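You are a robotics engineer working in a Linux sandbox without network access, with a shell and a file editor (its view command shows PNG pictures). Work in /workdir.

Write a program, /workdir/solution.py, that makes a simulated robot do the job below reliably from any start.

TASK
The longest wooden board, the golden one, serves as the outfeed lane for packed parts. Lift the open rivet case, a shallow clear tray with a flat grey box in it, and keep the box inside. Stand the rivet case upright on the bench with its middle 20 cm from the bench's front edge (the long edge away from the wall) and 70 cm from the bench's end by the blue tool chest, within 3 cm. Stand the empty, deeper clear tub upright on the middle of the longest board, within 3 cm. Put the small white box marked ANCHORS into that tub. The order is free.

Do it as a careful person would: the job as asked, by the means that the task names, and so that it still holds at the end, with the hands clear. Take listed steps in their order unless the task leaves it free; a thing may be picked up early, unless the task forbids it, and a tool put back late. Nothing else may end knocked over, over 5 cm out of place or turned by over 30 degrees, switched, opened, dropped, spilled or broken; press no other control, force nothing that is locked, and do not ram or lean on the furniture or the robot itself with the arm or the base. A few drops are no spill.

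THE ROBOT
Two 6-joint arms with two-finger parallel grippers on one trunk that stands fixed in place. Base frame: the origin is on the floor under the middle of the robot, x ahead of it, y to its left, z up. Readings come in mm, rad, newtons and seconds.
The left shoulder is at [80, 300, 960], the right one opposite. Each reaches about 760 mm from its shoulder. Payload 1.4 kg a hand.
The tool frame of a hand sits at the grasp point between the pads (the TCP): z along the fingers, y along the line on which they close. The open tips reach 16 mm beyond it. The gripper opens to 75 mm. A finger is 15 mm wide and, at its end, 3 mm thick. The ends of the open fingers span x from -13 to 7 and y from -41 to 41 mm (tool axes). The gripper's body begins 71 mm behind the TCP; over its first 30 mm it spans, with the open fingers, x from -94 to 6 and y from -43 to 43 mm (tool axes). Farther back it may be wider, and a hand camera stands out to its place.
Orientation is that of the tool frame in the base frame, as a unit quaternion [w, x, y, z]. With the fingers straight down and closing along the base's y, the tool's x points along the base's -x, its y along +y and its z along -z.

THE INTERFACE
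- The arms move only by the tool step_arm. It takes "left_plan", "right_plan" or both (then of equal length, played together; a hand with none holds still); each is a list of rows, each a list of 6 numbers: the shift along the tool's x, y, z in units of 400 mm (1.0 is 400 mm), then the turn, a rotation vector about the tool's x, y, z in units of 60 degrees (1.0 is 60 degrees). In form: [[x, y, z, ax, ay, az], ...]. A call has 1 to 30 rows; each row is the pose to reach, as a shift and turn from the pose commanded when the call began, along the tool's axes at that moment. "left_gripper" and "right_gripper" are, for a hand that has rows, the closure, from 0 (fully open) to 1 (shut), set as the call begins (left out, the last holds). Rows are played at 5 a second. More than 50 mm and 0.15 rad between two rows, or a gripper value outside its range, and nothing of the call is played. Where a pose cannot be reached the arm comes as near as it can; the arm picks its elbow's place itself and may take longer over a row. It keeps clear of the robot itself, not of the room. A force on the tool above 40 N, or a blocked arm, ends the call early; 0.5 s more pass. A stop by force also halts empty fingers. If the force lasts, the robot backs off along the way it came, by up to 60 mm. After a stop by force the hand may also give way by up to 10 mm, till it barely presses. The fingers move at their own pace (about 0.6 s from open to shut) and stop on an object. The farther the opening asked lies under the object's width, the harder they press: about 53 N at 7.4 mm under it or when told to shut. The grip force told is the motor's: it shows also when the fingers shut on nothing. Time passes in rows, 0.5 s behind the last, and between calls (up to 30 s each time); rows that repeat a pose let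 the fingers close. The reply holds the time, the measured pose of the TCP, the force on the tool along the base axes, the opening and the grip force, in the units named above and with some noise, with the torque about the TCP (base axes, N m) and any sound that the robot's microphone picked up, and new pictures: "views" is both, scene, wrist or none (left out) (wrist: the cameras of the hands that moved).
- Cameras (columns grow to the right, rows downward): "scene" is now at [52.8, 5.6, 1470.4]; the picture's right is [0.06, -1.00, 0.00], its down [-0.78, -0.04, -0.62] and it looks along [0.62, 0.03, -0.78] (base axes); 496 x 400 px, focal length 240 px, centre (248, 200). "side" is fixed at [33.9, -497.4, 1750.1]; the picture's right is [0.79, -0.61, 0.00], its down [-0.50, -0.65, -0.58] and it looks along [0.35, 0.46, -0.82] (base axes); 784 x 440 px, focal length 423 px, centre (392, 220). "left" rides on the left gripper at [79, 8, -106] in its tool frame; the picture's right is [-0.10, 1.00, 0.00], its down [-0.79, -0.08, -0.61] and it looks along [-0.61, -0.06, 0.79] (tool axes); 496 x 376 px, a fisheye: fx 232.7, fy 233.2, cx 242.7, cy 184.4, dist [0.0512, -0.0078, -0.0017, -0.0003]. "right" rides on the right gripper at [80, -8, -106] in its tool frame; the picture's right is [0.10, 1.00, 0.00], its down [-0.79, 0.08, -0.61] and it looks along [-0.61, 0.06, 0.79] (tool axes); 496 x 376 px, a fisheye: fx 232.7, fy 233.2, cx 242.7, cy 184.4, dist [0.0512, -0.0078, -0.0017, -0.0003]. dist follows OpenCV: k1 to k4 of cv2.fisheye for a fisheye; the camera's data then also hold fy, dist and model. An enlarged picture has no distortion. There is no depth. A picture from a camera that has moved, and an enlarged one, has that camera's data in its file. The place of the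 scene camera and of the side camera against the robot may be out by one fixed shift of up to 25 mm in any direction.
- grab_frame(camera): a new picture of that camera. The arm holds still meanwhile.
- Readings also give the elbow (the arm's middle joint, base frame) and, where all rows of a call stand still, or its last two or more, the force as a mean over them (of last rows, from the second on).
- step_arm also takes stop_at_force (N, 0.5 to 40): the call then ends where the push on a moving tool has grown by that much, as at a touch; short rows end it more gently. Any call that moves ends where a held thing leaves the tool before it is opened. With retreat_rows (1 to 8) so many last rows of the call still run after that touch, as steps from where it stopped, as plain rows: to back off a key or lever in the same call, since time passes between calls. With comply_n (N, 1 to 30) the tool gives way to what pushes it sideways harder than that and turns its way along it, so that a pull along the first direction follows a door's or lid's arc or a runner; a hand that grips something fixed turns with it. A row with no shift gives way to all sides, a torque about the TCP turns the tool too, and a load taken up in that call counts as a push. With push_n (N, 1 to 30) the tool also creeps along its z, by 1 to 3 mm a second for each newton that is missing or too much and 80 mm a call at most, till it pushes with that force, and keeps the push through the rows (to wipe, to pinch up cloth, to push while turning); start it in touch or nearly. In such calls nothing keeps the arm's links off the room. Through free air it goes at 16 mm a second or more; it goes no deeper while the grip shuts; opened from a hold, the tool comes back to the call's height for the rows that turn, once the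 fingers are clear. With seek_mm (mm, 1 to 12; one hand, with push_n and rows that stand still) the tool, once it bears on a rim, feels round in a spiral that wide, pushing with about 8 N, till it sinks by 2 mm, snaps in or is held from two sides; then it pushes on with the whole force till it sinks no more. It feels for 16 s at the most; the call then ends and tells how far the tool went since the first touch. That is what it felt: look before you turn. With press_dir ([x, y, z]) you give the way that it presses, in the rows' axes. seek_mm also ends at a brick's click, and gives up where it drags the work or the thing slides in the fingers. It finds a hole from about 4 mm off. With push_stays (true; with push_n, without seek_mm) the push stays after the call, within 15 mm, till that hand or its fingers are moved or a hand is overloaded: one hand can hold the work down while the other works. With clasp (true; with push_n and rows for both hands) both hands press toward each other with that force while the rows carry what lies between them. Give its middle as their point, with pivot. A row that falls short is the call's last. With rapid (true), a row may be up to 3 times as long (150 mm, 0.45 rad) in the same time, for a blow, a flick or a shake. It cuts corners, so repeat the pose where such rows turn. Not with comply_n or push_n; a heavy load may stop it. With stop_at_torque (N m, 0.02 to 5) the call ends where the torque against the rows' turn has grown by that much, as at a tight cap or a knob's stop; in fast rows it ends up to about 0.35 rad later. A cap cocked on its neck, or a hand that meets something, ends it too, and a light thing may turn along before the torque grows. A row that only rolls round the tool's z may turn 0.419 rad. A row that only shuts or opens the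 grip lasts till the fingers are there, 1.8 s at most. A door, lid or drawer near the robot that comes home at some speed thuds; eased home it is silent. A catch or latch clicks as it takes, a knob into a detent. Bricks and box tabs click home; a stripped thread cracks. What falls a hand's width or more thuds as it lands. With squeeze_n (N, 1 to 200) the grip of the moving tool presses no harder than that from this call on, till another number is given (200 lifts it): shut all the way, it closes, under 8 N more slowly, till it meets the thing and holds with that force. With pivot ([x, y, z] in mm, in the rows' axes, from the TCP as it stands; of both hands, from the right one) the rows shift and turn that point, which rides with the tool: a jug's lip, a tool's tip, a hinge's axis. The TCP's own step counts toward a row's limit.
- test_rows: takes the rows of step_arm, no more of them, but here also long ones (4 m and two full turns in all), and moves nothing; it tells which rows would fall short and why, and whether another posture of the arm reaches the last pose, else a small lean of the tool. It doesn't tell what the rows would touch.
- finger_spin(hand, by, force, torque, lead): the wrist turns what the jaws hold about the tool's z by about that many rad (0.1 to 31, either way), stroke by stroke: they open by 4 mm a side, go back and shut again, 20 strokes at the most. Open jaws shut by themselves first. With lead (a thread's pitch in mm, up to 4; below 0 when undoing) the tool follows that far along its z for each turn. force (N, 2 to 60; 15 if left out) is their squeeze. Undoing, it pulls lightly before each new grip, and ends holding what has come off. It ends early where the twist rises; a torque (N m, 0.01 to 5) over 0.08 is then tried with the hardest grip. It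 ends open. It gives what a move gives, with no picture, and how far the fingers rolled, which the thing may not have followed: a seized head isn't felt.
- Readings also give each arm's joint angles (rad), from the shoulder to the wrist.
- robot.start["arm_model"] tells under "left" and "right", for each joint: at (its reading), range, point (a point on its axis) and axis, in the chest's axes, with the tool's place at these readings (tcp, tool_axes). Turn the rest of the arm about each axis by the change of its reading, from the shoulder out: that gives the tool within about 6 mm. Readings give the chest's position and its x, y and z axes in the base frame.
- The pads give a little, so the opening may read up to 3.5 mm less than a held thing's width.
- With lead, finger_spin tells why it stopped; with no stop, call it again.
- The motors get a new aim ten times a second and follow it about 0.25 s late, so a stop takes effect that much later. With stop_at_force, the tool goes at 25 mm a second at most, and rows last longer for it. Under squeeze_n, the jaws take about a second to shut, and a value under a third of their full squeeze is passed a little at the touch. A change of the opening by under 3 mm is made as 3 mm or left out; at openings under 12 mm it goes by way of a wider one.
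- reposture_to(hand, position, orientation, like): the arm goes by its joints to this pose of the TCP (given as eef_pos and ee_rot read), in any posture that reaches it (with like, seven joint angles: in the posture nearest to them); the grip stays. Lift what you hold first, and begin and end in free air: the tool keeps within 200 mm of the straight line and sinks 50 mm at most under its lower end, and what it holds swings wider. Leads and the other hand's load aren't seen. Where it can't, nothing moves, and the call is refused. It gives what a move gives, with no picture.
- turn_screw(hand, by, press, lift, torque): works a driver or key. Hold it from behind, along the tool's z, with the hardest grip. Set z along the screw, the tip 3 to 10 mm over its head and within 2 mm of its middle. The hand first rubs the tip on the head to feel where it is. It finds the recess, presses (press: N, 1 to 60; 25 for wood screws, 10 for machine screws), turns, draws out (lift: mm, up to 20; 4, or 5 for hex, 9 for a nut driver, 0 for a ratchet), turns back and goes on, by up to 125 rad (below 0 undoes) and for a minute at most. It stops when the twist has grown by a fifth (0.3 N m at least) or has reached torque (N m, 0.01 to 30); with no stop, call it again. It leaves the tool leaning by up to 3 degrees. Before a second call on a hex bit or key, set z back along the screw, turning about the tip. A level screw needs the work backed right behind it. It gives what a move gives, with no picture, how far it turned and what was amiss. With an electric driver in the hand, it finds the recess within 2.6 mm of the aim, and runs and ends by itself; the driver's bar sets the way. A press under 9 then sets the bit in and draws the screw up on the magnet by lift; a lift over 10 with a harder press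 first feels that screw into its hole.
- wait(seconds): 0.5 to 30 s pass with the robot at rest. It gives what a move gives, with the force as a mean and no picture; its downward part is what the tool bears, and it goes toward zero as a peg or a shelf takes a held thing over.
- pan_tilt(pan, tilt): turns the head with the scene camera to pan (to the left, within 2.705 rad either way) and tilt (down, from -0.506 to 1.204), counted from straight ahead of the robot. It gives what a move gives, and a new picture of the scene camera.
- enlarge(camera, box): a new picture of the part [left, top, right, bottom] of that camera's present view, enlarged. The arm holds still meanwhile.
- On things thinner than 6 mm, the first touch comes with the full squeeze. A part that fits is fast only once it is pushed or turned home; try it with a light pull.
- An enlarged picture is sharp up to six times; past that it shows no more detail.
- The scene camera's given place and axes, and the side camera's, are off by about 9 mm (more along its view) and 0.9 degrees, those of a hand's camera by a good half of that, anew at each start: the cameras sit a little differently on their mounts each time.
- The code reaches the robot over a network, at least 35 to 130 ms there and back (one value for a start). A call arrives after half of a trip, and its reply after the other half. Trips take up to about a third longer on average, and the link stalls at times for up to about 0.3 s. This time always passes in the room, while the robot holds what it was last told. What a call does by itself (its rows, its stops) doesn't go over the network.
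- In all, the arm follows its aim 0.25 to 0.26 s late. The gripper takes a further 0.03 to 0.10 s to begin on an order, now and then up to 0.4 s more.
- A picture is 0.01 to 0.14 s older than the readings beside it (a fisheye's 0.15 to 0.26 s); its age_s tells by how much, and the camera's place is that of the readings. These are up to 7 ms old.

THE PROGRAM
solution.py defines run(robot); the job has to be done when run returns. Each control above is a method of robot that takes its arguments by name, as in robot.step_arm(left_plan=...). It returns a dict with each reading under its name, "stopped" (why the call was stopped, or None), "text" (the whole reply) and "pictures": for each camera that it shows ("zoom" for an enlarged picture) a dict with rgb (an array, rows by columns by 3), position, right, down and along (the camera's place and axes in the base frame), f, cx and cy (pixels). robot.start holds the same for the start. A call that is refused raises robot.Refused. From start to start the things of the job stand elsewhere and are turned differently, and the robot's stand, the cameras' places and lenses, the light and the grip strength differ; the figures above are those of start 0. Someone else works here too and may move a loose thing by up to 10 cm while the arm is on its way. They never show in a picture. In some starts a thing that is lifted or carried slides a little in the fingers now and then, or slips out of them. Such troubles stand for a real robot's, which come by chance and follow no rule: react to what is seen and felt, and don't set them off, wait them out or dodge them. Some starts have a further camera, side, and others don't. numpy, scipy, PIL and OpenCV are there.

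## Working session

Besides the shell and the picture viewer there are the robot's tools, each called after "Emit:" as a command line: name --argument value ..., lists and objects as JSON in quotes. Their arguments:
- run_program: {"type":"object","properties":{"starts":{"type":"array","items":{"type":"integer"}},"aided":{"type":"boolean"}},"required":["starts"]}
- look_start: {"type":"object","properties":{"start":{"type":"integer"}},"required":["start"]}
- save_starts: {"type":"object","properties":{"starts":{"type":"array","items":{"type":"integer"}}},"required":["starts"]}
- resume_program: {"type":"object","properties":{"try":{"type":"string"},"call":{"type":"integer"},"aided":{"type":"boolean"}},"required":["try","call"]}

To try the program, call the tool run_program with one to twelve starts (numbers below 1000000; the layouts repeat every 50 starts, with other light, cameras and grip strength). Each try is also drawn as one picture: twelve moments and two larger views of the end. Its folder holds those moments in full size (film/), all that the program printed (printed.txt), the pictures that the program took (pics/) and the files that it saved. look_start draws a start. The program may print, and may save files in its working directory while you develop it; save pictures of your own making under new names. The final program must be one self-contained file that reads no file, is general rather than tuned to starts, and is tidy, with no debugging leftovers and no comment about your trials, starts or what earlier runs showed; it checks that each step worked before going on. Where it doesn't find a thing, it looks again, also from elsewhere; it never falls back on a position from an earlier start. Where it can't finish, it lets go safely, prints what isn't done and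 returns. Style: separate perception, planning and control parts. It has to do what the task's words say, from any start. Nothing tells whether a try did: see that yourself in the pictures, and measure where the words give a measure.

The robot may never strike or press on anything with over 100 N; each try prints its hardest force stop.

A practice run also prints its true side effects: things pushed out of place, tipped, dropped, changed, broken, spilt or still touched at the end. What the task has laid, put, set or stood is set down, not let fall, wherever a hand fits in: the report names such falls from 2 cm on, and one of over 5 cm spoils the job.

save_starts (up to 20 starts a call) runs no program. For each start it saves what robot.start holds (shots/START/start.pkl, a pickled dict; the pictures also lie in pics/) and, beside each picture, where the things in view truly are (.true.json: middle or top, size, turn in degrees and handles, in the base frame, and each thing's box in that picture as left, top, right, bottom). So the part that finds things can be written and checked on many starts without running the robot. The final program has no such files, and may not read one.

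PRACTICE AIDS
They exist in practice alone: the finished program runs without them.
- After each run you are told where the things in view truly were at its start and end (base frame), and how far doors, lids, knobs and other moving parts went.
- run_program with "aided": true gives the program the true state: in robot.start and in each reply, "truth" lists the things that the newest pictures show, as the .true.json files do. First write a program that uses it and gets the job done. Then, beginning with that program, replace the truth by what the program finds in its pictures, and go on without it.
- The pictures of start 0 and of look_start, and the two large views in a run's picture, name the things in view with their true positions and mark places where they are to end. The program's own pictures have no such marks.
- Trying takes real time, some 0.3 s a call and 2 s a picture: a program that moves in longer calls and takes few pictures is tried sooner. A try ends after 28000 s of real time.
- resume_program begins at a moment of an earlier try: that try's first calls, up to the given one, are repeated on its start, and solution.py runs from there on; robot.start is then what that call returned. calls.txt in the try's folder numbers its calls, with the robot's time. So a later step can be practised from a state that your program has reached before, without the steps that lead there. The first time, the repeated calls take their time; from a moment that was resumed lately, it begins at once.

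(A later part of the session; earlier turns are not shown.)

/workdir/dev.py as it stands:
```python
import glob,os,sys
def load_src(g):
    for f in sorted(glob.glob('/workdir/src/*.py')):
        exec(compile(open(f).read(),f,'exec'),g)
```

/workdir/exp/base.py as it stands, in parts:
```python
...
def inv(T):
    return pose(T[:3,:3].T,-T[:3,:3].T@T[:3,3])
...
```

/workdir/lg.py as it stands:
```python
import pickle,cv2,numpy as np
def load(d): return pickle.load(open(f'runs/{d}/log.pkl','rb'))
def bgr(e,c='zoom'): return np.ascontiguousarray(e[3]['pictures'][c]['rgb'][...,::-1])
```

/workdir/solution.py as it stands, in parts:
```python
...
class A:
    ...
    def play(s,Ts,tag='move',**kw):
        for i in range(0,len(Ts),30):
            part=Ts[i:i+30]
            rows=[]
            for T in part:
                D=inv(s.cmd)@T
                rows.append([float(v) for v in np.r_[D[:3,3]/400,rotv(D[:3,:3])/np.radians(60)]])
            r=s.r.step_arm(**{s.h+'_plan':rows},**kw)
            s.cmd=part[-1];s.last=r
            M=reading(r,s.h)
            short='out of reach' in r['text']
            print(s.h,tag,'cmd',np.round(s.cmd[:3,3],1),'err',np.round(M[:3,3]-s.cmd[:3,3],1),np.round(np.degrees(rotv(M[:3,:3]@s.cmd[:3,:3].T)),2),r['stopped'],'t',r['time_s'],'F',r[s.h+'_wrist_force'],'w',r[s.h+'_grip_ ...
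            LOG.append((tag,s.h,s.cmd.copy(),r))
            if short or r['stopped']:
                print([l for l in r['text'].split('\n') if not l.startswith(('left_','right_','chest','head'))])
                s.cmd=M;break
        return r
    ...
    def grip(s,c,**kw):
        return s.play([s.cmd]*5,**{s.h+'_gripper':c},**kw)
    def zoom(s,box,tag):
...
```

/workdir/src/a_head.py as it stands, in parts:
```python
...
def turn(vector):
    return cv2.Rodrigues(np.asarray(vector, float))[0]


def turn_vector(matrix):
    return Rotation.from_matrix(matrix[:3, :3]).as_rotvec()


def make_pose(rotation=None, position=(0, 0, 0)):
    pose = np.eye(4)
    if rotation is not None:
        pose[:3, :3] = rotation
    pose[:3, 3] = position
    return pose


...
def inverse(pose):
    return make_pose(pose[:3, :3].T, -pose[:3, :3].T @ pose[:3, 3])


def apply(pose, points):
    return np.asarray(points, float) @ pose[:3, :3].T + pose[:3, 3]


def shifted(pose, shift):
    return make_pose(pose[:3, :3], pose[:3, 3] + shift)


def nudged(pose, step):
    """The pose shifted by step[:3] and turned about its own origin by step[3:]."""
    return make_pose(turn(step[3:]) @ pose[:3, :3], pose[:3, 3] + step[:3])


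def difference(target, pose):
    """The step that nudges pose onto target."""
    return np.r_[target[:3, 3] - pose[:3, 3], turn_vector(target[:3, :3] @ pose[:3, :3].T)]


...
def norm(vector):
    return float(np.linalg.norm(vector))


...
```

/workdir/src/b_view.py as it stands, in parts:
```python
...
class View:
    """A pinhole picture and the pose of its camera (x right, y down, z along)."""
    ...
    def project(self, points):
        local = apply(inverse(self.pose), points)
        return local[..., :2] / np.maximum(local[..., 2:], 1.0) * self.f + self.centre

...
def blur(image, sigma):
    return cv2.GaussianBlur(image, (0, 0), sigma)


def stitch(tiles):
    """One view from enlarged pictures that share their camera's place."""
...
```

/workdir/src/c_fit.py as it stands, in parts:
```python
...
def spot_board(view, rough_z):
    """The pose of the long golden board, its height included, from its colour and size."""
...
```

View /workdir/view/a.png

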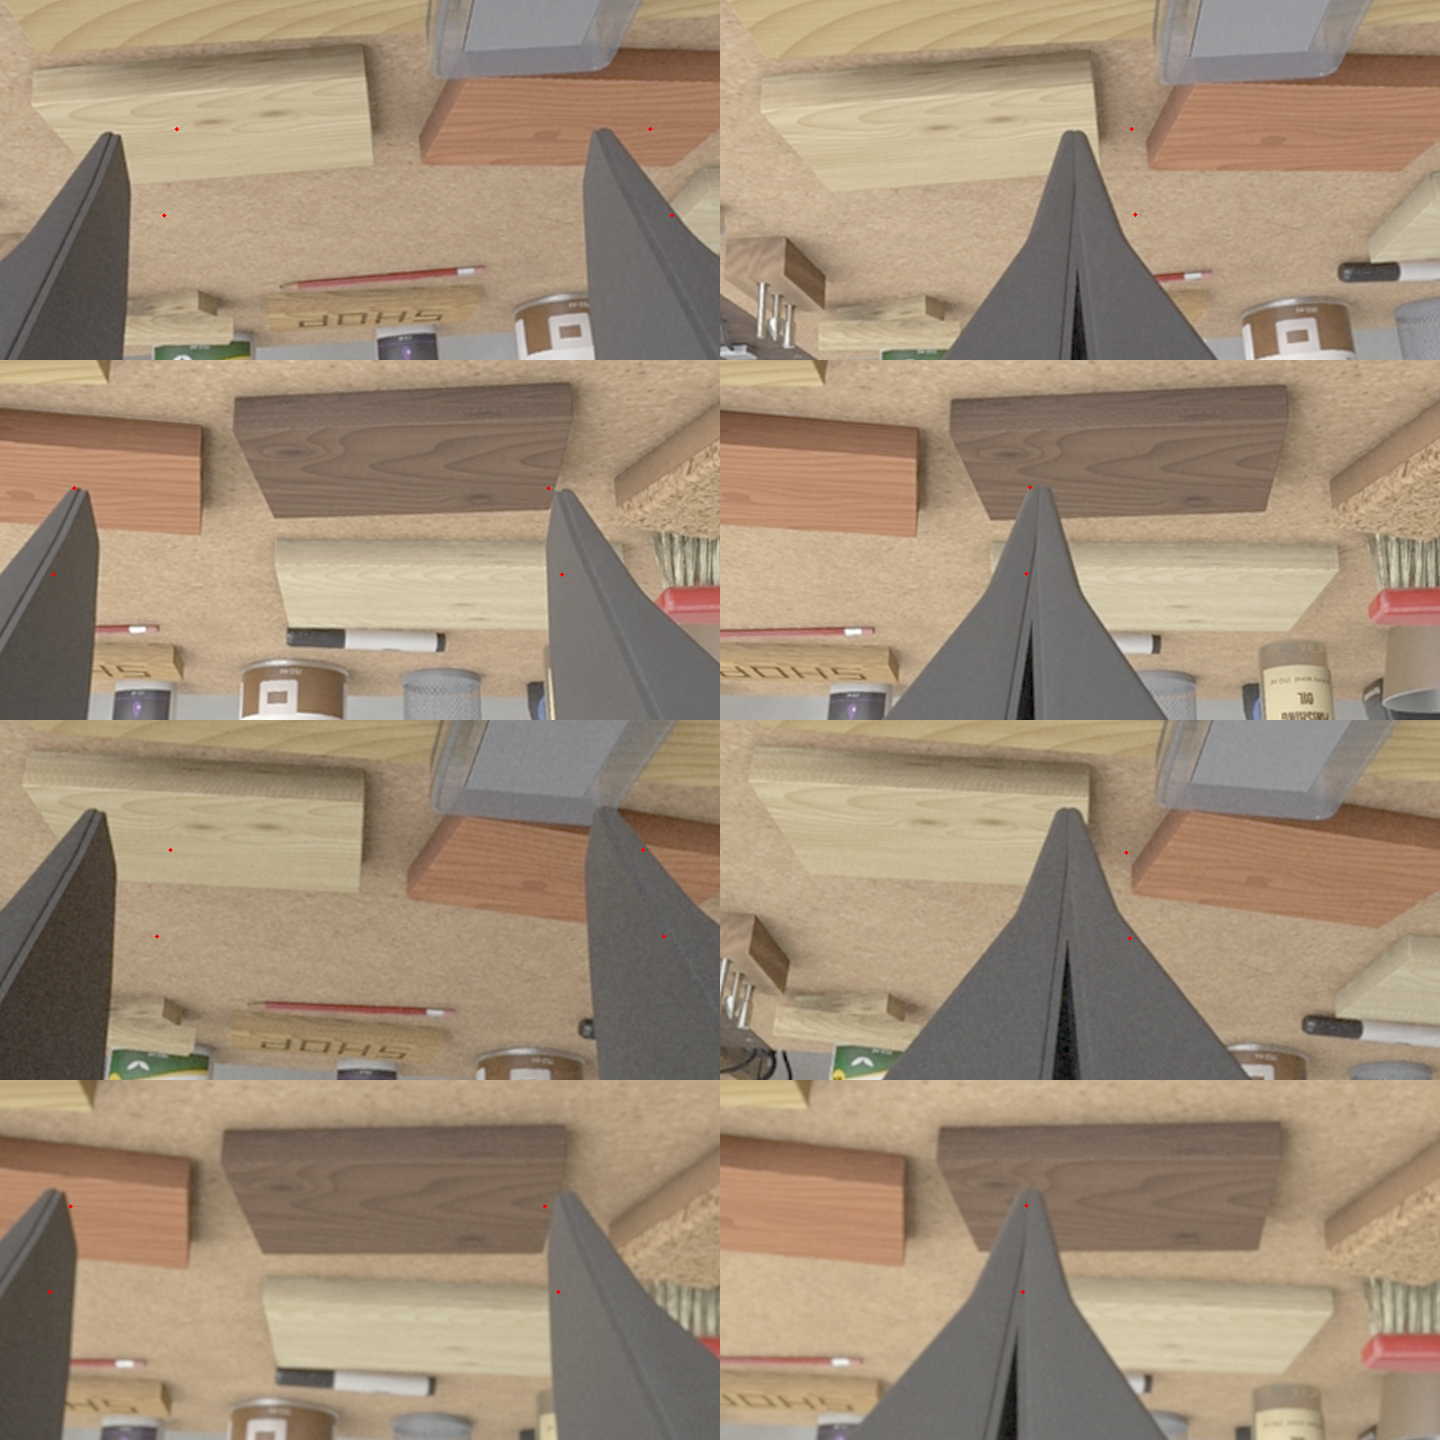

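```bash
cd /workdir && cat > src/h_kin.py <<'E'


# ============================================================================
# Planning
# ============================================================================


def turns_about(axis, angles):
    return Rotation.from_rotvec(np.multiply.outer(angles, axis)).as_matrix()


def wrapped(angle):
    return (angle + np.pi) % (2 * np.pi) - np.pi


class Kinematics:
    """One arm: a swivel, three parallel hinges, and a wrist that swings sideways and rolls."""

    def __init__(self, start, side):
        model = start["arm_model"][side]
        self.joints = [k for k, axis in enumerate(model["axis"]) if norm(axis) > 0.5]
        chest = make_pose(np.array(start["chest axes"]).T, start["chest position"])
        self.rest = np.array(model["at"])[self.joints]
        self.limits = np.array(model["range"])[self.joints]
        self.points = apply(chest, np.array(model["point"])[self.joints])
        self.axes = np.array([chest[:3, :3] @ model["axis"][k] / norm(model["axis"][k]) for k in self.joints])
        self.tool = chest @ make_pose(Rotation.from_matrix(np.array(model["tool_axes"]).T).as_matrix(), model["tcp"])
        self.base = self.points[0]
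        self.wrist = self.points[5] + self.axes[5] * ((self.points[4] - self.points[5]) @ self.axes[5])
        self.outward = np.cross(self.axes[1], [0, 0, 1])

    def forward(self, angles):
        pose = np.eye(4)
        for axis, point, change in zip(self.axes, self.points, angles - self.rest):
            rotation = turn(axis * change)
            pose = pose @ make_pose(rotation, point - rotation @ point)
        return pose @ self.tool

    def in_plane(self, vectors):
        """Vectors of the arm's plane as complex numbers; a hinge's turn adds to their argument."""
        return vectors @ self.outward - 1j * vectors[..., 2]

    def solve(self, poses):
        """Joint angles for a stack of tool poses, and how far (rad) each is from the end of its reach."""
        motion = np.asarray(poses) @ inverse(self.tool)
        wrist = motion[:, :3, :3] @ self.wrist + motion[:, :3, 3] - self.base
        swivel = wrapped(np.arctan2(wrist[:, 1], wrist[:, 0]) - np.arctan2(self.outward[1], self.outward[0]))
        back = turns_about([0, 0, 1], -swivel)
        wrist, rest = np.einsum("nij,nj->ni", back, wrist), back @ motion[:, :3, :3]
        hinge, swing_axis, roll_axis = self.axes[1], self.axes[4], self.axes[5]
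        pointing = rest @ roll_axis
        sense = np.sign(hinge @ np.cross(swing_axis, roll_axis))
        swing = sense * (np.arcsin(np.clip(pointing @ hinge, -1, 1)) - np.arcsin(roll_axis @ hinge))
        pitch = np.angle(self.in_plane(pointing) / self.in_plane(roll_axis))
        before, after = hinge @ rest, hinge @ turns_about(swing_axis, swing)
        roll = np.arctan2(np.cross(before, after) @ roll_axis,
                          (before * after).sum(1) - (before @ roll_axis) * (after @ roll_axis))
        shoulder, elbow, knuckle, centre = self.in_plane(np.vstack([self.points[1:4], self.wrist]) - self.base)
        upper, fore = elbow - shoulder, knuckle - elbow
        span = self.in_plane(wrist) - (centre - knuckle) * np.exp(1j * pitch) - shoulder
        cosine = (abs(span) ** 2 - abs(upper) ** 2 - abs(fore) ** 2) / (2 * abs(upper) * abs(fore))
        bend = np.arccos(np.clip(cosine, -1, 1))
        bending = bend - np.angle(fore / upper)
        lean = np.angle(span / (upper + fore * np.exp(1j * bending)))
        angles = self.rest + np.c_[swivel * self.axes[0, 2], lean, bending, pitch - lean - bending, swing, roll]
        angles[:, [0, 3, 5]] = wrapped(angles[:, [0, 3, 5]])
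        room = np.minimum(angles - self.limits[:, 0], self.limits[:, 1] - angles).min(1)
        return angles, np.minimum(room, 0.4 * (bend - 0.3))


def hand_pose(position, heading, tilt):
    """Fingers down, closing across the heading, then leaned so that they point toward the heading."""
    return make_pose(turn([0, 0, heading]) @ turn([0, -tilt, 0]) @ np.diag([-1.0, 1.0, -1.0]), position)
E
cat > t6.py <<'E'
from lg import *
DEBUG=False
import dev;dev.load_src(globals())
np.set_printoptions(precision=2,suppress=True,linewidth=200)
for d in ('003_start2','003_start0'):
  L=load(d)
  for side in ('left','right'):
    K=Kinematics(L[0][3],side)
    q=np.random.uniform(K.limits[:,0],K.limits[:,1],(300,6));q[:,0]*=.5;q[:,1]=np.abs(q[:,1])*.5;q[:,2]=np.random.uniform(.5,1.6,300)
    Ts=np.array([K.forward(a) for a in q]);qq,room=K.solve(Ts)
    e=np.array([np.abs(difference(K.forward(a),T)*[1,1,1,200,200,200]).max() for a,T in zip(qq,Ts)])
    print(side,'ik err pct',np.percentile(e,[50,90,99]))
    E=[];D=[];prev=None
    for e in L:
        if e[1]==side and e[0] in('move','step'):
            r=e[3];w,x,y,z=r[side+'_ee_rot'];H=make_pose(Rotation.from_quat([x,y,z,w]).as_matrix(),r[side+'_eef_pos'])
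            qc=K.solve([e[2]])[0][0];qm=np.array(r[side+'_joint angles'])[K.joints]
            if prev is not None: E.append(qc-qm);D.append(qc-prev)
            prev=qc
    E=np.degrees(E);D=np.degrees(D)
    for j in range(6):
        print('  j',j,'up',np.percentile(E[D[:,j]>1.5,j],[10,50,90]),'down',np.percentile(E[D[:,j]<-1.5,j],[10,50,90]),'small',np.percentile(E[np.abs(D[:,j])<1.5,j],[2,50,98]))
E
python3 t6.py
```

```text
left ik err pct [0.03 0.05 0.08]
  j 0 up [-0.16 -0.05  0.17] down [-0.38 -0.2  -0.09] small [-0.31 -0.03  0.12]
  j 1 up [0.07 0.51 0.74] down [-0.99 -0.75 -0.25] small [-0.98 -0.05  0.58]
  j 2 up [-0.08  0.46  0.81] down [-0.87 -0.35  0.65] small [-0.78 -0.01  0.79]
  j 3 up [-0.47  0.08  0.72] down [-0.64 -0.5  -0.19] small [-0.59 -0.01  0.62]
  j 4 up [0.23 0.51 0.61] down [-0.37 -0.29 -0.05] small [-0.41  0.12  0.29]
  j 5 up [0.18 0.31 0.33] down [-0.41 -0.31 -0.16] small [-0.34  0.12  0.33]
right ik err pct [0.03 0.05 0.12]
  j 0 up [0.08 0.14 0.26] down [-0.49 -0.28 -0.13] small [-0.27 -0.2   0.24]
  j 1 up [0.3  0.38 0.57] down [-0.71 -0.53 -0.32] small [-0.89  0.02  0.44]
  j 2 up [-0.02  0.24  0.67] down [-0.71 -0.46 -0.11] small [-0.96 -0.18  0.64]
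  j 3 up [0.15 0.3  0.77] down [-0.91 -0.27 -0.01] small [-0.66  0.06  0.82]
  j 4 up [0.18 0.3  0.58] down [-0.53 -0.41 -0.22] small [-0.29 -0.15  0.31]
  j 5 up [0.31 0.45 0.55] down [-0.49 -0.4   0.02] small [-0.35 -0.16  0.33]
left ik err pct [0.03 0.05 0.15]
  j 0 up [0.19 0.46 0.67] down [-0.35 -0.14  0.17] small [-0.26  0.26  0.71]
  j 1 up [0.12 0.41 0.87] down [-0.63 -0.37 -0.19] small [-0.59 -0.13  0.61]
  j 2 up [-0.23  0.31  0.8 ] down [-1.01 -0.29 -0.06] small [-0.79 -0.14  0.46]
  j 3 up [-0.06  0.1   0.28] down [-0.69 -0.43 -0.12] small [-0.33 -0.08  0.56]
  j 4 up [0.18 0.47 0.65] down [-0.39 -0.32 -0.19] small [-0.44  0.38  0.61]
  j 5 up [0.16 0.4  0.7 ] down [-0.46 -0.21 -0.04] small [-0.42  0.26  0.73]
right ik err pct [0.04 0.06 0.14]
  j 0 up [-0.03  0.18  0.39] down [-0.24 -0.1   0.08] small [-0.35 -0.19  0.28]
  j 1 up [0.55 0.82 1.03] down [-0.93 -0.3   0.01] small [-0.66  0.11  1.05]
  j 2 up [-0.52  0.04  0.28] down [-0.95 -0.54 -0.27] small [-1.44 -0.56  0.28]
  j 3 up [-0.01  0.2   0.39] down [-0.46 -0.34  0.24] small [-0.33  0.19  0.69]
  j 4 up [0.31 0.46 0.67] down [-0.53 -0.3  -0.18] small [-0.18  0.06  0.48]
  j 5 up [0.13 0.39 0.52] down [-0.57 -0.43 -0.26] small [-0.27 -0.03  0.59]
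```

```bash
cd /workdir && cat > src/e_fingers.py <<'E'


FINGER_TIP = np.array([6.0, 1.3, 15.5])
FINGER_SECTIONS = ((16, -9, 3), (-14, -32, 6.5), (-35, -48, 15), (-71, -94, 30))


def finger_points(opening):
    """Corners of the cross-sections of both fingers in the tool frame: finger, section, corner, axis."""
    return np.array([[[[x, side * (opening / 2 + y), z] for x in (back, 7) for y in (0, thick)]
                      for z, back, thick in FINGER_SECTIONS] for side in (1, -1)], float)


def finger_apex(light, near, span):
    """The pixel at the point of a dark finger that rises into the window round near."""
    left, top = np.maximum(np.rint(near - span).astype(int), 0)
    window = light[top:top + 2 * span, left:left + 2 * span]
    low, high = np.percentile(window, [4, 60])
    if high < 1.5 * low:
        return None
    count, labels, stats, _ = cv2.connectedComponentsWithStats((window < (low + high) / 2).astype(np.uint8))
    if count < 2:
        return None
    finger = labels == 1 + stats[1:, cv2.CC_STAT_AREA].argmax()
    widths = finger.sum(1)
    first = int(np.argmax(widths >= 4))
    if first < 2 or first + 30 >= len(widths) or not (8 < widths[first + 8] < 32 and 20 < widths[first + 30] < 60):
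        return None
    return np.array([left + np.nonzero(finger[first:first + 6])[1].mean(), top + first])


def camera_mount(view, opening):
    """Where the camera truly sits in the tool frame, from a view (posed in that frame) of the open fingertips."""
    along = view.pose[:3, 2] * [1, 0, 1] / norm(view.pose[[0, 2], 2])
    axes = np.array([[0, 1, 0], np.cross(along, [0, 1, 0]), along]).T
    square = View(None, make_pose(axes, view.pose[:3, 3]), 1000.0, np.array([500.0, 300.0]), None)
    warp = square.lens @ axes.T @ view.pose[:3, :3] @ np.linalg.inv(view.lens)
    light = cv2.warpPerspective(blur(view.rgb[..., 0].astype(np.float32), 0.7), warp, (1000, 500),
                                flags=cv2.INTER_CUBIC, borderMode=cv2.BORDER_REPLICATE)
    tips = np.array([(FINGER_TIP + [0, opening / 2, 0]) * [1, side, 1] for side in (1, -1)])
    found = [finger_apex(light, near + [0, 15], 115) for near in square.project(tips)]
    if found[0] is None or found[1] is None:
        return None
    doubt = np.array([4, 4, 4, 0.007, 0.007, 0.007])

    def misses(values):
        moved = replace(square, pose=nudged(square.pose, values * doubt))
        return np.r_[(moved.project(tips) - found).ravel(), values]

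    result = least_squares(misses, np.zeros(6))
    print(np.round(found,1).tolist(), result.x * doubt) if DEBUG else None
    return nudged(view.pose, result.x * doubt) if result.cost < 15 else None
E
cat > t5.py <<'E'
from lg import *;from mont import mont
DEBUG=True
import dev;dev.load_src(globals())
np.set_printoptions(precision=3,suppress=True,linewidth=200)
out=[]
for d in ('003_start2','003_start0'):
    L=load(d)
    for e in L:
        if not e[0] in('fing_open','fing_mid'):continue
        W=View.of(e[3]['pictures']['zoom'])
        st=e[3]['state'];w,x,y,z=st[e[1]+'_ee_rot'];H=make_pose(Rotation.from_quat([x,y,z,w]).as_matrix(),st[e[1]+'_eef_pos'])
        W.pose=inverse(H)@W.pose
        print(e[1],st[e[1]+'_grip_width'],end=' ');print(camera_mount(W,st[e[1]+'_grip_width']) is not None)
E
python3 t5.py
```

```text
right 75.0 [[770.4, 195.0], [221.7, 199.0]] [ 0.511  8.41   0.602 -0.007  0.     0.003]
True
right 30.2 False
left 75.0 False
left 29.8 False
right 74.9 False
right 30.2 [[608.7, 148.0], [365.0, 152.0]] [-8.331  8.819  2.659 -0.008 -0.003  0.007]
True
left 74.9 False
left 30.0 False
```

```bash
cd /workdir && cat > src/m_control.py <<'E'


# ============================================================================
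# Control
# ============================================================================


class Trouble(Exception):
    """A step did not go as planned; the job goes on from a fresh look at the bench."""


def straight(start, end, step, turn_step=0.07):
    """Poses from start (left out) to end."""
    change = difference(end, start)
    count = max(1, int(np.ceil(norm(change[:3]) / step)), int(np.ceil(norm(change[3:]) / turn_step)))
    return [nudged(start, change * (k + 1) / count) for k in range(count)]


class Head:
    """The head camera, with the error of its mount taken out once that is known."""
    TILT = 0.85

    def __init__(self, robot):
        self.robot, self.mount, self.frame = robot, np.eye(4), None

    def view_of(self, picture):
        view = View.of(picture)
        return replace(view, pose=view.pose @ self.mount)

    def look(self, pan):
        self.frame = View.of(self.robot.pan_tilt(pan=pan, tilt=self.TILT)["pictures"]["scene"])
        return replace(self.frame, pose=self.frame.pose @ self.mount)

    def correct(self, correction):
        pose = self.frame.pose @ self.mount
        self.mount = self.mount @ inverse(pose) @ correction @ pose

    def scan(self, outline, f):
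        """A stitched view, of focal length f, of the convex patch round these points."""
        patch = cv2.convexHull(self.frame.project(outline).astype(np.float32))
        size = np.array(self.frame.size, float)
        low, high = np.clip(patch[:, 0].min(0), 0, size), np.clip(patch[:, 0].max(0), 0, size)
        tile = np.rint(size * self.frame.f / f)
        counts = np.maximum(np.ceil((high - low - 3) / (tile - 3)), 1).astype(int)
        starts = [np.linspace(a, b - span, n) if n > 1 else [(a + b - span) / 2]
                  for a, b, span, n in zip(low, high, tile, counts)]
        tiles = []
        for corner in itertools.product(*starts):
            corner = np.rint(np.clip(corner, 0, size - tile))
            square = (corner + tile * [[0, 0], [1, 0], [1, 1], [0, 1]]).astype(np.float32)
            if cv2.intersectConvexConvex(patch, square)[0] > 0.03 * min(tile.prod(), cv2.contourArea(patch)):
                box = [int(v) for v in (*corner, *(corner + tile))]
                tiles.append(self.view_of(self.robot.enlarge(camera="scene", box=box)["pictures"]["zoom"]))
        return stitch(tiles)


class Arm:
    """Moves one hand in the bench's frame, making up for joint friction and for what its readings are off by."""
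    SLACK = np.radians([0.2, 0.5, 0.4, 0.3, 0.38, 0.36])
    FULL_OPENING = 75.0

    def __init__(self, robot, side):
        self.robot, self.side = robot, side
        self.kinematics = Kinematics(robot.start, side)
        self.reply = robot.start
        self.command = self.measured
        self.lead = {1: self.SLACK.copy(), -1: -self.SLACK}
        self.shift, self.offset, self.mount = np.zeros(3), np.eye(4), None

    @property
    def measured(self):
        w, x, y, z = self.reply[self.side + "_ee_rot"]
        return make_pose(Rotation.from_quat([x, y, z, w]).as_matrix(), self.reply[self.side + "_eef_pos"])

    @property
    def pose(self):
        return shifted(self.measured @ self.offset, self.shift)

    @property
    def opening(self):
        return self.reply[self.side + "_grip_width"]

    @property
    def angles(self):
        return self.kinematics.solve([self.measured])[0][0]

    def solve(self, poses):
        return self.kinematics.solve(make_pose(None, -self.shift) @ np.asarray(poses) @ inverse(self.offset))

    def forward(self, angles):
        return shifted(self.kinematics.forward(angles) @ self.offset, self.shift)

    def anchor(self, true_pose):
        self.offset = inverse(self.measured) @ shifted(true_pose, -self.shift)

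    def picture(self, box):
        """An enlarged picture of the hand camera, posed in the tool frame."""
        view = View.of(self.robot.enlarge(camera=self.side, box=box)["pictures"]["zoom"])
        return replace(view, pose=inverse(self.measured) @ view.pose if self.mount is None else self.mount)

    def play(self, commands, **options):
        """Sends commanded poses as rows."""
        rows = []
        for before, command in zip([self.command] + commands, commands):
            rows += straight(before, command, 45, 0.14)
        for first in range(0, len(rows), 30):
            part = rows[first:first + 30]
            steps = [inverse(self.command) @ command for command in part]
            plan = [[*(step[:3, 3] / 400).tolist(), *(turn_vector(step) / np.radians(60)).tolist()] for step in steps]
            self.reply = self.robot.step_arm(**{self.side + "_plan": plan}, **options)
            self.command = part[-1]
            if self.reply["stopped"] or "out of reach" in self.reply["text"]:
                self.command = self.measured
                self.lead = {1: self.SLACK.copy(), -1: -self.SLACK}
                raise Trouble(f"the {self.side} arm stopped: {self.reply['stopped'] or 'out of reach'}")

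    def follow_angles(self, path, free=True):
        """Plays joint positions; each joint is led by the slack it was last seen to have in that direction."""
        now = self.angles
        lead = self.kinematics.solve([self.command])[0][0] - now
        senses, commands = np.zeros(6), []
        for k, angles in enumerate(path):
            ahead = path[min(k + 3, len(path) - 1)] - (path[k - 1] if k else now)
            senses = np.where(np.abs(ahead) > np.radians(0.06), np.sign(ahead), senses)
            lead = np.where(senses > 0, self.lead[1], np.where(senses < 0, self.lead[-1], lead))
            commands.append(self.kinematics.forward(angles + lead))
        self.play(commands + commands[-1:])
        if free:
            lag = path[-1] + lead - self.angles
            for sense in (1, -1):
                seen = sense * np.clip(sense * lag, -0.5 * self.SLACK, 3 * self.SLACK)
                self.lead[sense] = np.where(senses == sense, seen, self.lead[sense])

    def follow(self, poses, free=True):
        path, room = self.solve(poses)
        if room.min() < -0.03:
            raise Trouble(f"the {self.side} arm cannot reach along its way")
        self.follow_angles(path, free)

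    def glide(self, target, step=12, free=True):
        self.follow(straight(self.pose, target, step), free)

    def settle(self, target, within):
        """Creeps to the target till the miss along the tool's axes is within bounds."""
        for _ in range(6):
            if np.all(np.abs(apply(inverse(self.pose), target[:3, 3])) <= within):
                break
            self.glide(target, 3)

    def swing(self, angles):
        """Goes by the joints."""
        start = self.angles
        count = int(np.ceil(np.abs(angles - start).max() / 0.06)) + 1
        share = (1 - np.cos(np.pi * np.arange(1, count + 1) / count)) / 2
        self.follow_angles(start + share[:, None] * (angles - start))

    def grip(self, opening):
        closure = float(np.clip(1 - opening / self.FULL_OPENING, 0, 1))
        self.play([self.command] * 5, **{self.side + "_gripper": closure})
E
cat > exp/rec.py <<'E'


import pickle as _pickle
class _Rec:
    def __init__(s, robot):
        s._r=robot; s.start=robot.start; s.Refused=robot.Refused; s.log=[('start',{},robot.start)]
    def __getattr__(s, name):
        f=getattr(s._r,name)
        def call(**kw):
            r=f(**kw); s.log.append((name,kw,r)); return r
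        return call
    def note(s, tag, **kw): s.log.append(('note:'+tag,kw,{}))
_run=run
def run(robot):
    global REC
    REC=_Rec(robot)
    try: _run(REC)
    finally: _pickle.dump(REC.log,open('log.pkl','wb'))
E
cat > exp/e3.py <<'E'

DEBUG=True
def run(robot):
    arms={s:Arm(robot,s) for s in ('left','right')}
    def stow(a):
        sg=1 if a.side=='left' else -1
        a.swing(a.solve([hand_pose((158,sg*552,1080),sg*1.2,.44)])[0][0])
    for a in arms.values():
        if a.pose[2,3]<1015: a.glide(shifted(a.pose,[0,0,1020-a.pose[2,3]]),25)
        stow(a)
    head=Head(robot)
    base=head.look(.2)
    b=spot_board(base,930);bx,by,z=b[:3,3]
    robot.note('scan')
    V=head.scan([[x,y,z] for x in (bx-250,bx+120) for y in (by-330,by+480)],1000)
    robot.note('end')
    for a,y in ((arms['left'],by+390),(arms['right'],by-290)):
        sg=1 if a.side=='left' else -1
        a.swing(a.solve([hand_pose((340,sg*300,1100),0,.5)])[0][0])
        for tilt in range(10,50,3):
            T=hand_pose((bx-170,y,z+120),0,np.radians(tilt));q,room=a.solve([T])
            if room[0]>.08:break
        a.swing(q[0])
        robot.note('fing',side=a.side,measured=a.measured,opening=a.opening)
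        a.picture([153,120,333,220])
        a.picture([53,0,433,240])
        a.grip(40)
        robot.note('fing',side=a.side,measured=a.measured,opening=a.opening)
        a.picture([153,120,333,220])
        a.grip(75)
        for d in ([20,0,-20],[-10,10,-10],[0,-10,20]):
            T=shifted(T,d);
            if a.solve([T])[1][0]<0: continue
            a.glide(T);errs=[np.round(difference(a.pose,T)[:3],1).tolist()]
            for k in range(3):
                a.glide(T,3);errs.append(np.round(difference(a.pose,T)[:3],1).tolist())
            robot.note('servo',errs=errs)
        a.swing(a.solve([hand_pose((340,sg*300,1100),0,.5)])[0][0])
E
cat src/*.py exp/e3.py exp/rec.py > solution.py
```

```text
(no output)
```

Emit:
run_program --starts '[1,3,4,5,6,8,10,11,13,17]' --aided true

```text
start 1: the program ran to its end; ended at 76 s after 51 calls; force stops 0; side effects: none; picture: runs/004_start1/film.png
truly, at the start (base frame, mm): rivet case middle [590.0, -90.0, 950.0], turned -90.0 degrees; bench wing top top [870.0, 180.0, 920.0], turned -90.0 degrees; wall anchor tub middle [429.0, -174.0, 946.0], turned -80.0 degrees; oak sign board middle [590.0, -130.0, 929.0], turned -90.0 degrees; box of anchors middle [422.0, 39.0, 940.0], turned 68.0 degrees; box of rivets middle [590.0, -90.0, 950.0], turned -90.0 degrees; sanding block middle [735.0, 305.0, 935.0], turned -18.0 degrees; sponge middle [725.0, 415.0, 936.0]
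truly, at the end (base frame, mm): rivet case middle [590.0, -90.0, 950.0], turned -90.0 degrees; bench wing top top [870.0, 180.0, 920.0], turned -90.0 degrees; wall anchor tub middle [429.0, -174.0, 946.0], turned -80.0 degrees; oak sign board middle [590.0, -130.0, 929.0], turned -90.0 degrees; box of anchors middle [422.0, 39.0, 940.0], turned 68.0 degrees; box of rivets middle [590.0, -90.0, 950.0], turned -90.0 degrees; sanding block middle [735.0, 305.0, 935.0], turned -18.0 degrees; sponge middle [725.0, 415.0, 936.0]

start 3: the program ran to its end; ended at 74 s after 51 calls; force stops 0; side effects: none; picture: runs/004_start3/film.png
truly, at the start (base frame, mm): rivet case middle [640.0, -90.0, 950.0], turned -90.0 degrees; bench wing top top [920.0, 180.0, 920.0], turned -90.0 degrees; wall anchor tub middle [500.0, -128.0, 946.0], turned 122.0 degrees; oak sign board middle [640.0, -130.0, 929.0], turned -90.0 degrees; box of anchors middle [489.0, 0.0, 940.0], turned -141.0 degrees; box of rivets middle [640.0, -90.0, 950.0], turned -90.0 degrees
truly, at the end (base frame, mm): rivet case middle [640.0, -90.0, 950.0], turned -90.0 degrees; bench wing top top [920.0, 180.0, 920.0], turned -90.0 degrees; wall anchor tub middle [500.0, -128.0, 946.0], turned 122.0 degrees; oak sign board middle [640.0, -130.0, 929.0], turned -90.0 degrees; box of anchors middle [489.0, 0.0, 940.0], turned -141.0 degrees; box of rivets middle [640.0, -90.0, 950.0], turned -90.0 degrees

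start 4: the program ran to its end; ended at 72 s after 51 calls; force stops 0; side effects: none; picture: runs/004_start4/film.png
truly, at the start (base frame, mm): rivet case middle [590.0, -90.0, 950.0], turned -90.0 degrees; bench wing top top [870.0, 180.0, 920.0], turned -90.0 degrees; wall anchor tub middle [448.0, -137.0, 946.0], turned -107.0 degrees; oak sign board middle [590.0, -130.0, 929.0], turned -90.0 degrees; box of anchors middle [437.0, 29.0, 940.0], turned -12.0 degrees; box of rivets middle [590.0, -90.0, 950.0], turned -90.0 degrees; sanding block middle [735.0, 305.0, 935.0], turned -18.0 degrees; sponge middle [725.0, 415.0, 936.0]
truly, at the end (base frame, mm): rivet case middle [590.0, -90.0, 950.0], turned -90.0 degrees; bench wing top top [870.0, 180.0, 920.0], turned -90.0 degrees; wall anchor tub middle [448.0, -137.0, 946.0], turned -107.0 degrees; oak sign board middle [590.0, -130.0, 929.0], turned -90.0 degrees; box of anchors middle [437.0, 29.0, 940.0], turned -12.0 degrees; box of rivets middle [590.0, -90.0, 950.0], turned -90.0 degrees; sanding block middle [735.0, 305.0, 935.0], turned -18.0 degrees; sponge middle [725.0, 415.0, 936.0]

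start 5: the program crashed; ended at 0 s after 0 calls; force stops 0; side effects: none; picture: runs/004_start5/film.png
truly, at the start (base frame, mm): rivet case middle [690.0, -40.0, 950.0], turned -90.0 degrees; bench wing top top [970.0, 230.0, 920.0], turned -90.0 degrees; wall anchor tub middle [540.0, -106.0, 946.0], turned 124.0 degrees; oak sign board middle [690.0, -80.0, 929.0], turned -90.0 degrees; box of anchors middle [546.0, 53.0, 940.0], turned -160.0 degrees; box of rivets middle [690.0, -40.0, 950.0], turned -90.0 degrees; sanding block middle [835.0, 355.0, 935.0], turned -18.0 degrees
truly, at the end (base frame, mm): rivet case middle [690.0, -40.0, 950.0], turned -90.0 degrees; bench wing top top [970.0, 230.0, 920.0], turned -90.0 degrees; wall anchor tub middle [540.0, -106.0, 946.0], turned 124.0 degrees; oak sign board middle [690.0, -80.0, 929.0], turned -90.0 degrees; box of anchors middle [546.0, 53.0, 940.0], turned -160.0 degrees; box of rivets middle [690.0, -40.0, 950.0], turned -90.0 degrees; sanding block middle [835.0, 355.0, 935.0], turned -18.0 degrees
Traceback (most recent call last):
  File "solution.py", line 765, in run
    try: _run(REC)
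         ~~~~^^^^^
  File "solution.py", line 719, in run
    if a.pose[2,3]<1015: a.glide(shifted(a.pose,[0,0,1020-a.pose[2,3]]),25)
                         ~~~~~~~^^^^^^^^^^^^^^^^^^^^^^^^^^^^^^^^^^^^^^^^^^^
  File "solution.py", line 692, in glide
    self.follow(straight(self.pose, target, step), free)
    ~~~~~~~~~~~^^^^^^^^^^^^^^^^^^^^^^^^^^^^^^^^^^^^^^^^^
  File "solution.py", line 688, in follow
    raise Trouble(f"the {self.side} arm cannot reach along its way")
<run_path>.Trouble: the left arm cannot reach along its way

start 6: the program ran to its end; ended at 72 s after 49 calls; force stops 0; side effects: none; picture: runs/004_start6/film.png
truly, at the start (base frame, mm): rivet case middle [590.0, -140.0, 950.0], turned -90.0 degrees; bench wing top top [870.0, 130.0, 920.0], turned -90.0 degrees; wall anchor tub middle [436.0, -324.0, 946.0], turned -8.0 degrees; oak sign board middle [590.0, -180.0, 929.0], turned -90.0 degrees; box of anchors middle [452.0, -11.0, 940.0], turned -81.0 degrees; sponge middle [725.0, 365.0, 936.0]; rubber stamp middle [700.0, 475.0, 959.0], turned -78.0 degrees; sanding block middle [735.0, 255.0, 935.0], turned -18.0 degrees
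truly, at the end (base frame, mm): rivet case middle [590.0, -140.0, 950.0], turned -90.0 degrees; bench wing top top [870.0, 130.0, 920.0], turned -90.0 degrees; wall anchor tub middle [436.0, -324.0, 946.0], turned -8.0 degrees; oak sign board middle [590.0, -180.0, 929.0], turned -90.0 degrees; box of anchors middle [452.0, -11.0, 940.0], turned -81.0 degrees; box of rivets middle [590.0, -140.0, 950.0], turned -90.0 degrees; sponge middle [725.0, 365.0, 936.0]; rubber stamp middle [700.0, 475.0, 959.0], turned -78.0 degrees; sanding block middle [735.0, 255.0, 935.0], turned -18.0 degrees; pine blank middle [750.0, -270.0, 929.0], turned -87.0 degrees

start 8: the program ran to its end; ended at 74 s after 53 calls; force stops 0; side effects: none; picture: runs/004_start8/film.png
truly, at the start (base frame, mm): rivet case middle [590.0, -140.0, 950.0], turned -90.0 degrees; bench wing top top [870.0, 130.0, 920.0], turned -90.0 degrees; wall anchor tub middle [429.0, -292.0, 946.0], turned 34.0 degrees; oak sign board middle [590.0, -180.0, 929.0], turned -90.0 degrees; box of anchors middle [450.0, -146.0, 940.0], turned 8.0 degrees; box of rivets middle [590.0, -140.0, 950.0], turned -90.0 degrees; sponge middle [725.0, 365.0, 936.0]; sanding block middle [735.0, 255.0, 935.0], turned -18.0 degrees; rubber stamp middle [700.0, 475.0, 959.0], turned -78.0 degrees
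truly, at the end (base frame, mm): rivet case middle [590.0, -140.0, 950.0], turned -90.0 degrees; bench wing top top [870.0, 130.0, 920.0], turned -90.0 degrees; wall anchor tub middle [429.0, -292.0, 946.0], turned 33.0 degrees; oak sign board middle [590.0, -180.0, 929.0], turned -90.0 degrees; box of anchors middle [450.0, -146.0, 940.0], turned 8.0 degrees; box of rivets middle [590.0, -140.0, 950.0], turned -90.0 degrees; sponge middle [725.0, 365.0, 936.0]; rubber stamp middle [700.0, 475.0, 959.0], turned -78.0 degrees; sanding block middle [735.0, 255.0, 935.0], turned -18.0 degrees; pine blank middle [750.0, -270.0, 929.0], turned -87.0 degrees

start 10: the program ran to its end; ended at 74 s after 51 calls; force stops 0; side effects: none; picture: runs/004_start10/film.png
truly, at the start (base frame, mm): rivet case middle [590.0, -40.0, 950.0], turned -90.0 degrees; bench wing top top [870.0, 230.0, 920.0], turned -90.0 degrees; wall anchor tub middle [460.0, -85.0, 946.0], turned -90.0 degrees; oak sign board middle [590.0, -80.0, 929.0], turned -90.0 degrees; box of anchors middle [435.0, 132.0, 940.0], turned 98.0 degrees; box of rivets middle [590.0, -40.0, 950.0], turned -90.0 degrees; sanding block middle [735.0, 355.0, 935.0], turned -18.0 degrees; walnut blank middle [740.0, 195.0, 929.0], turned -84.0 degrees
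truly, at the end (base frame, mm): rivet case middle [590.0, -40.0, 950.0], turned -90.0 degrees; bench wing top top [870.0, 230.0, 920.0], turned -90.0 degrees; wall anchor tub middle [460.0, -85.0, 946.0], turned -90.0 degrees; oak sign board middle [590.0, -80.0, 929.0], turned -90.0 degrees; box of anchors middle [435.0, 132.0, 940.0], turned 98.0 degrees; box of rivets middle [590.0, -40.0, 950.0], turned -90.0 degrees; sanding block middle [735.0, 355.0, 935.0], turned -18.0 degrees; walnut blank middle [740.0, 195.0, 929.0], turned -84.0 degrees

start 11: the program ran to its end; ended at 75 s after 51 calls; force stops 0; side effects: none; picture: runs/004_start11/film.png
truly, at the start (base frame, mm): rivet case middle [640.0, -140.0, 950.0], turned -90.0 degrees; bench wing top top [920.0, 130.0, 920.0], turned -90.0 degrees; wall anchor tub middle [482.0, -306.0, 946.0], turned -148.0 degrees; oak sign board middle [640.0, -180.0, 929.0], turned -90.0 degrees; box of anchors middle [475.0, -66.0, 940.0], turned -112.0 degrees; box of rivets middle [640.0, -140.0, 950.0], turned -90.0 degrees
truly, at the end (base frame, mm): rivet case middle [640.0, -140.0, 950.0], turned -90.0 degrees; bench wing top top [920.0, 130.0, 920.0], turned -90.0 degrees; wall anchor tub middle [482.0, -306.0, 946.0], turned -148.0 degrees; oak sign board middle [640.0, -180.0, 929.0], turned -90.0 degrees; box of anchors middle [475.0, -66.0, 940.0], turned -112.0 degrees; box of rivets middle [640.0, -140.0, 950.0], turned -90.0 degrees

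start 13: the program ran to its end; ended at 69 s after 51 calls; force stops 0; side effects: none; picture: runs/004_start13/film.png
truly, at the start (base frame, mm): rivet case middle [590.0, -90.0, 950.0], turned -90.0 degrees; bench wing top top [870.0, 180.0, 920.0], turned -90.0 degrees; wall anchor tub middle [422.0, -256.0, 946.0], turned 85.0 degrees; oak sign board middle [590.0, -130.0, 929.0], turned -90.0 degrees; box of anchors middle [421.0, 82.0, 940.0], turned -134.0 degrees; box of rivets middle [590.0, -90.0, 950.0], turned -90.0 degrees; sanding block middle [735.0, 305.0, 935.0], turned -18.0 degrees; sponge middle [725.0, 415.0, 936.0]
truly, at the end (base frame, mm): rivet case middle [590.0, -90.0, 950.0], turned -90.0 degrees; bench wing top top [870.0, 180.0, 920.0], turned -90.0 degrees; wall anchor tub middle [422.0, -256.0, 946.0], turned 85.0 degrees; oak sign board middle [590.0, -130.0, 929.0], turned -90.0 degrees; box of anchors middle [421.0, 82.0, 940.0], turned -134.0 degrees; box of rivets middle [590.0, -90.0, 950.0], turned -90.0 degrees; sanding block middle [735.0, 305.0, 935.0], turned -18.0 degrees; sponge middle [725.0, 415.0, 936.0]

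start 17: the program ran to its end; ended at 73 s after 51 calls; force stops 0; side effects: none; picture: runs/004_start17/film.png
truly, at the start (base frame, mm): rivet case middle [590.0, -140.0, 950.0], turned -90.0 degrees; bench wing top top [870.0, 130.0, 920.0], turned -90.0 degrees; wall anchor tub middle [437.0, -243.0, 946.0], turned 96.0 degrees; oak sign board middle [590.0, -180.0, 929.0], turned -90.0 degrees; box of anchors middle [437.0, 9.0, 940.0], turned -99.0 degrees; box of rivets middle [590.0, -140.0, 950.0], turned -90.0 degrees; sponge middle [725.0, 365.0, 936.0]; rubber stamp middle [700.0, 475.0, 959.0], turned -78.0 degrees; sanding block middle [735.0, 255.0, 935.0], turned -18.0 degrees
truly, at the end (base frame, mm): rivet case middle [590.0, -140.0, 950.0], turned -90.0 degrees; bench wing top top [870.0, 130.0, 920.0], turned -90.0 degrees; wall anchor tub middle [437.0, -243.0, 946.0], turned 96.0 degrees; oak sign board middle [590.0, -180.0, 929.0], turned -90.0 degrees; box of anchors middle [437.0, 9.0, 940.0], turned -99.0 degrees; box of rivets middle [590.0, -140.0, 950.0], turned -90.0 degrees; sponge middle [725.0, 365.0, 936.0]; rubber stamp middle [700.0, 475.0, 959.0], turned -78.0 degrees; sanding block middle [735.0, 255.0, 935.0], turned -18.0 degrees; pine blank middle [750.0, -270.0, 929.0], turned -87.0 degrees
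```

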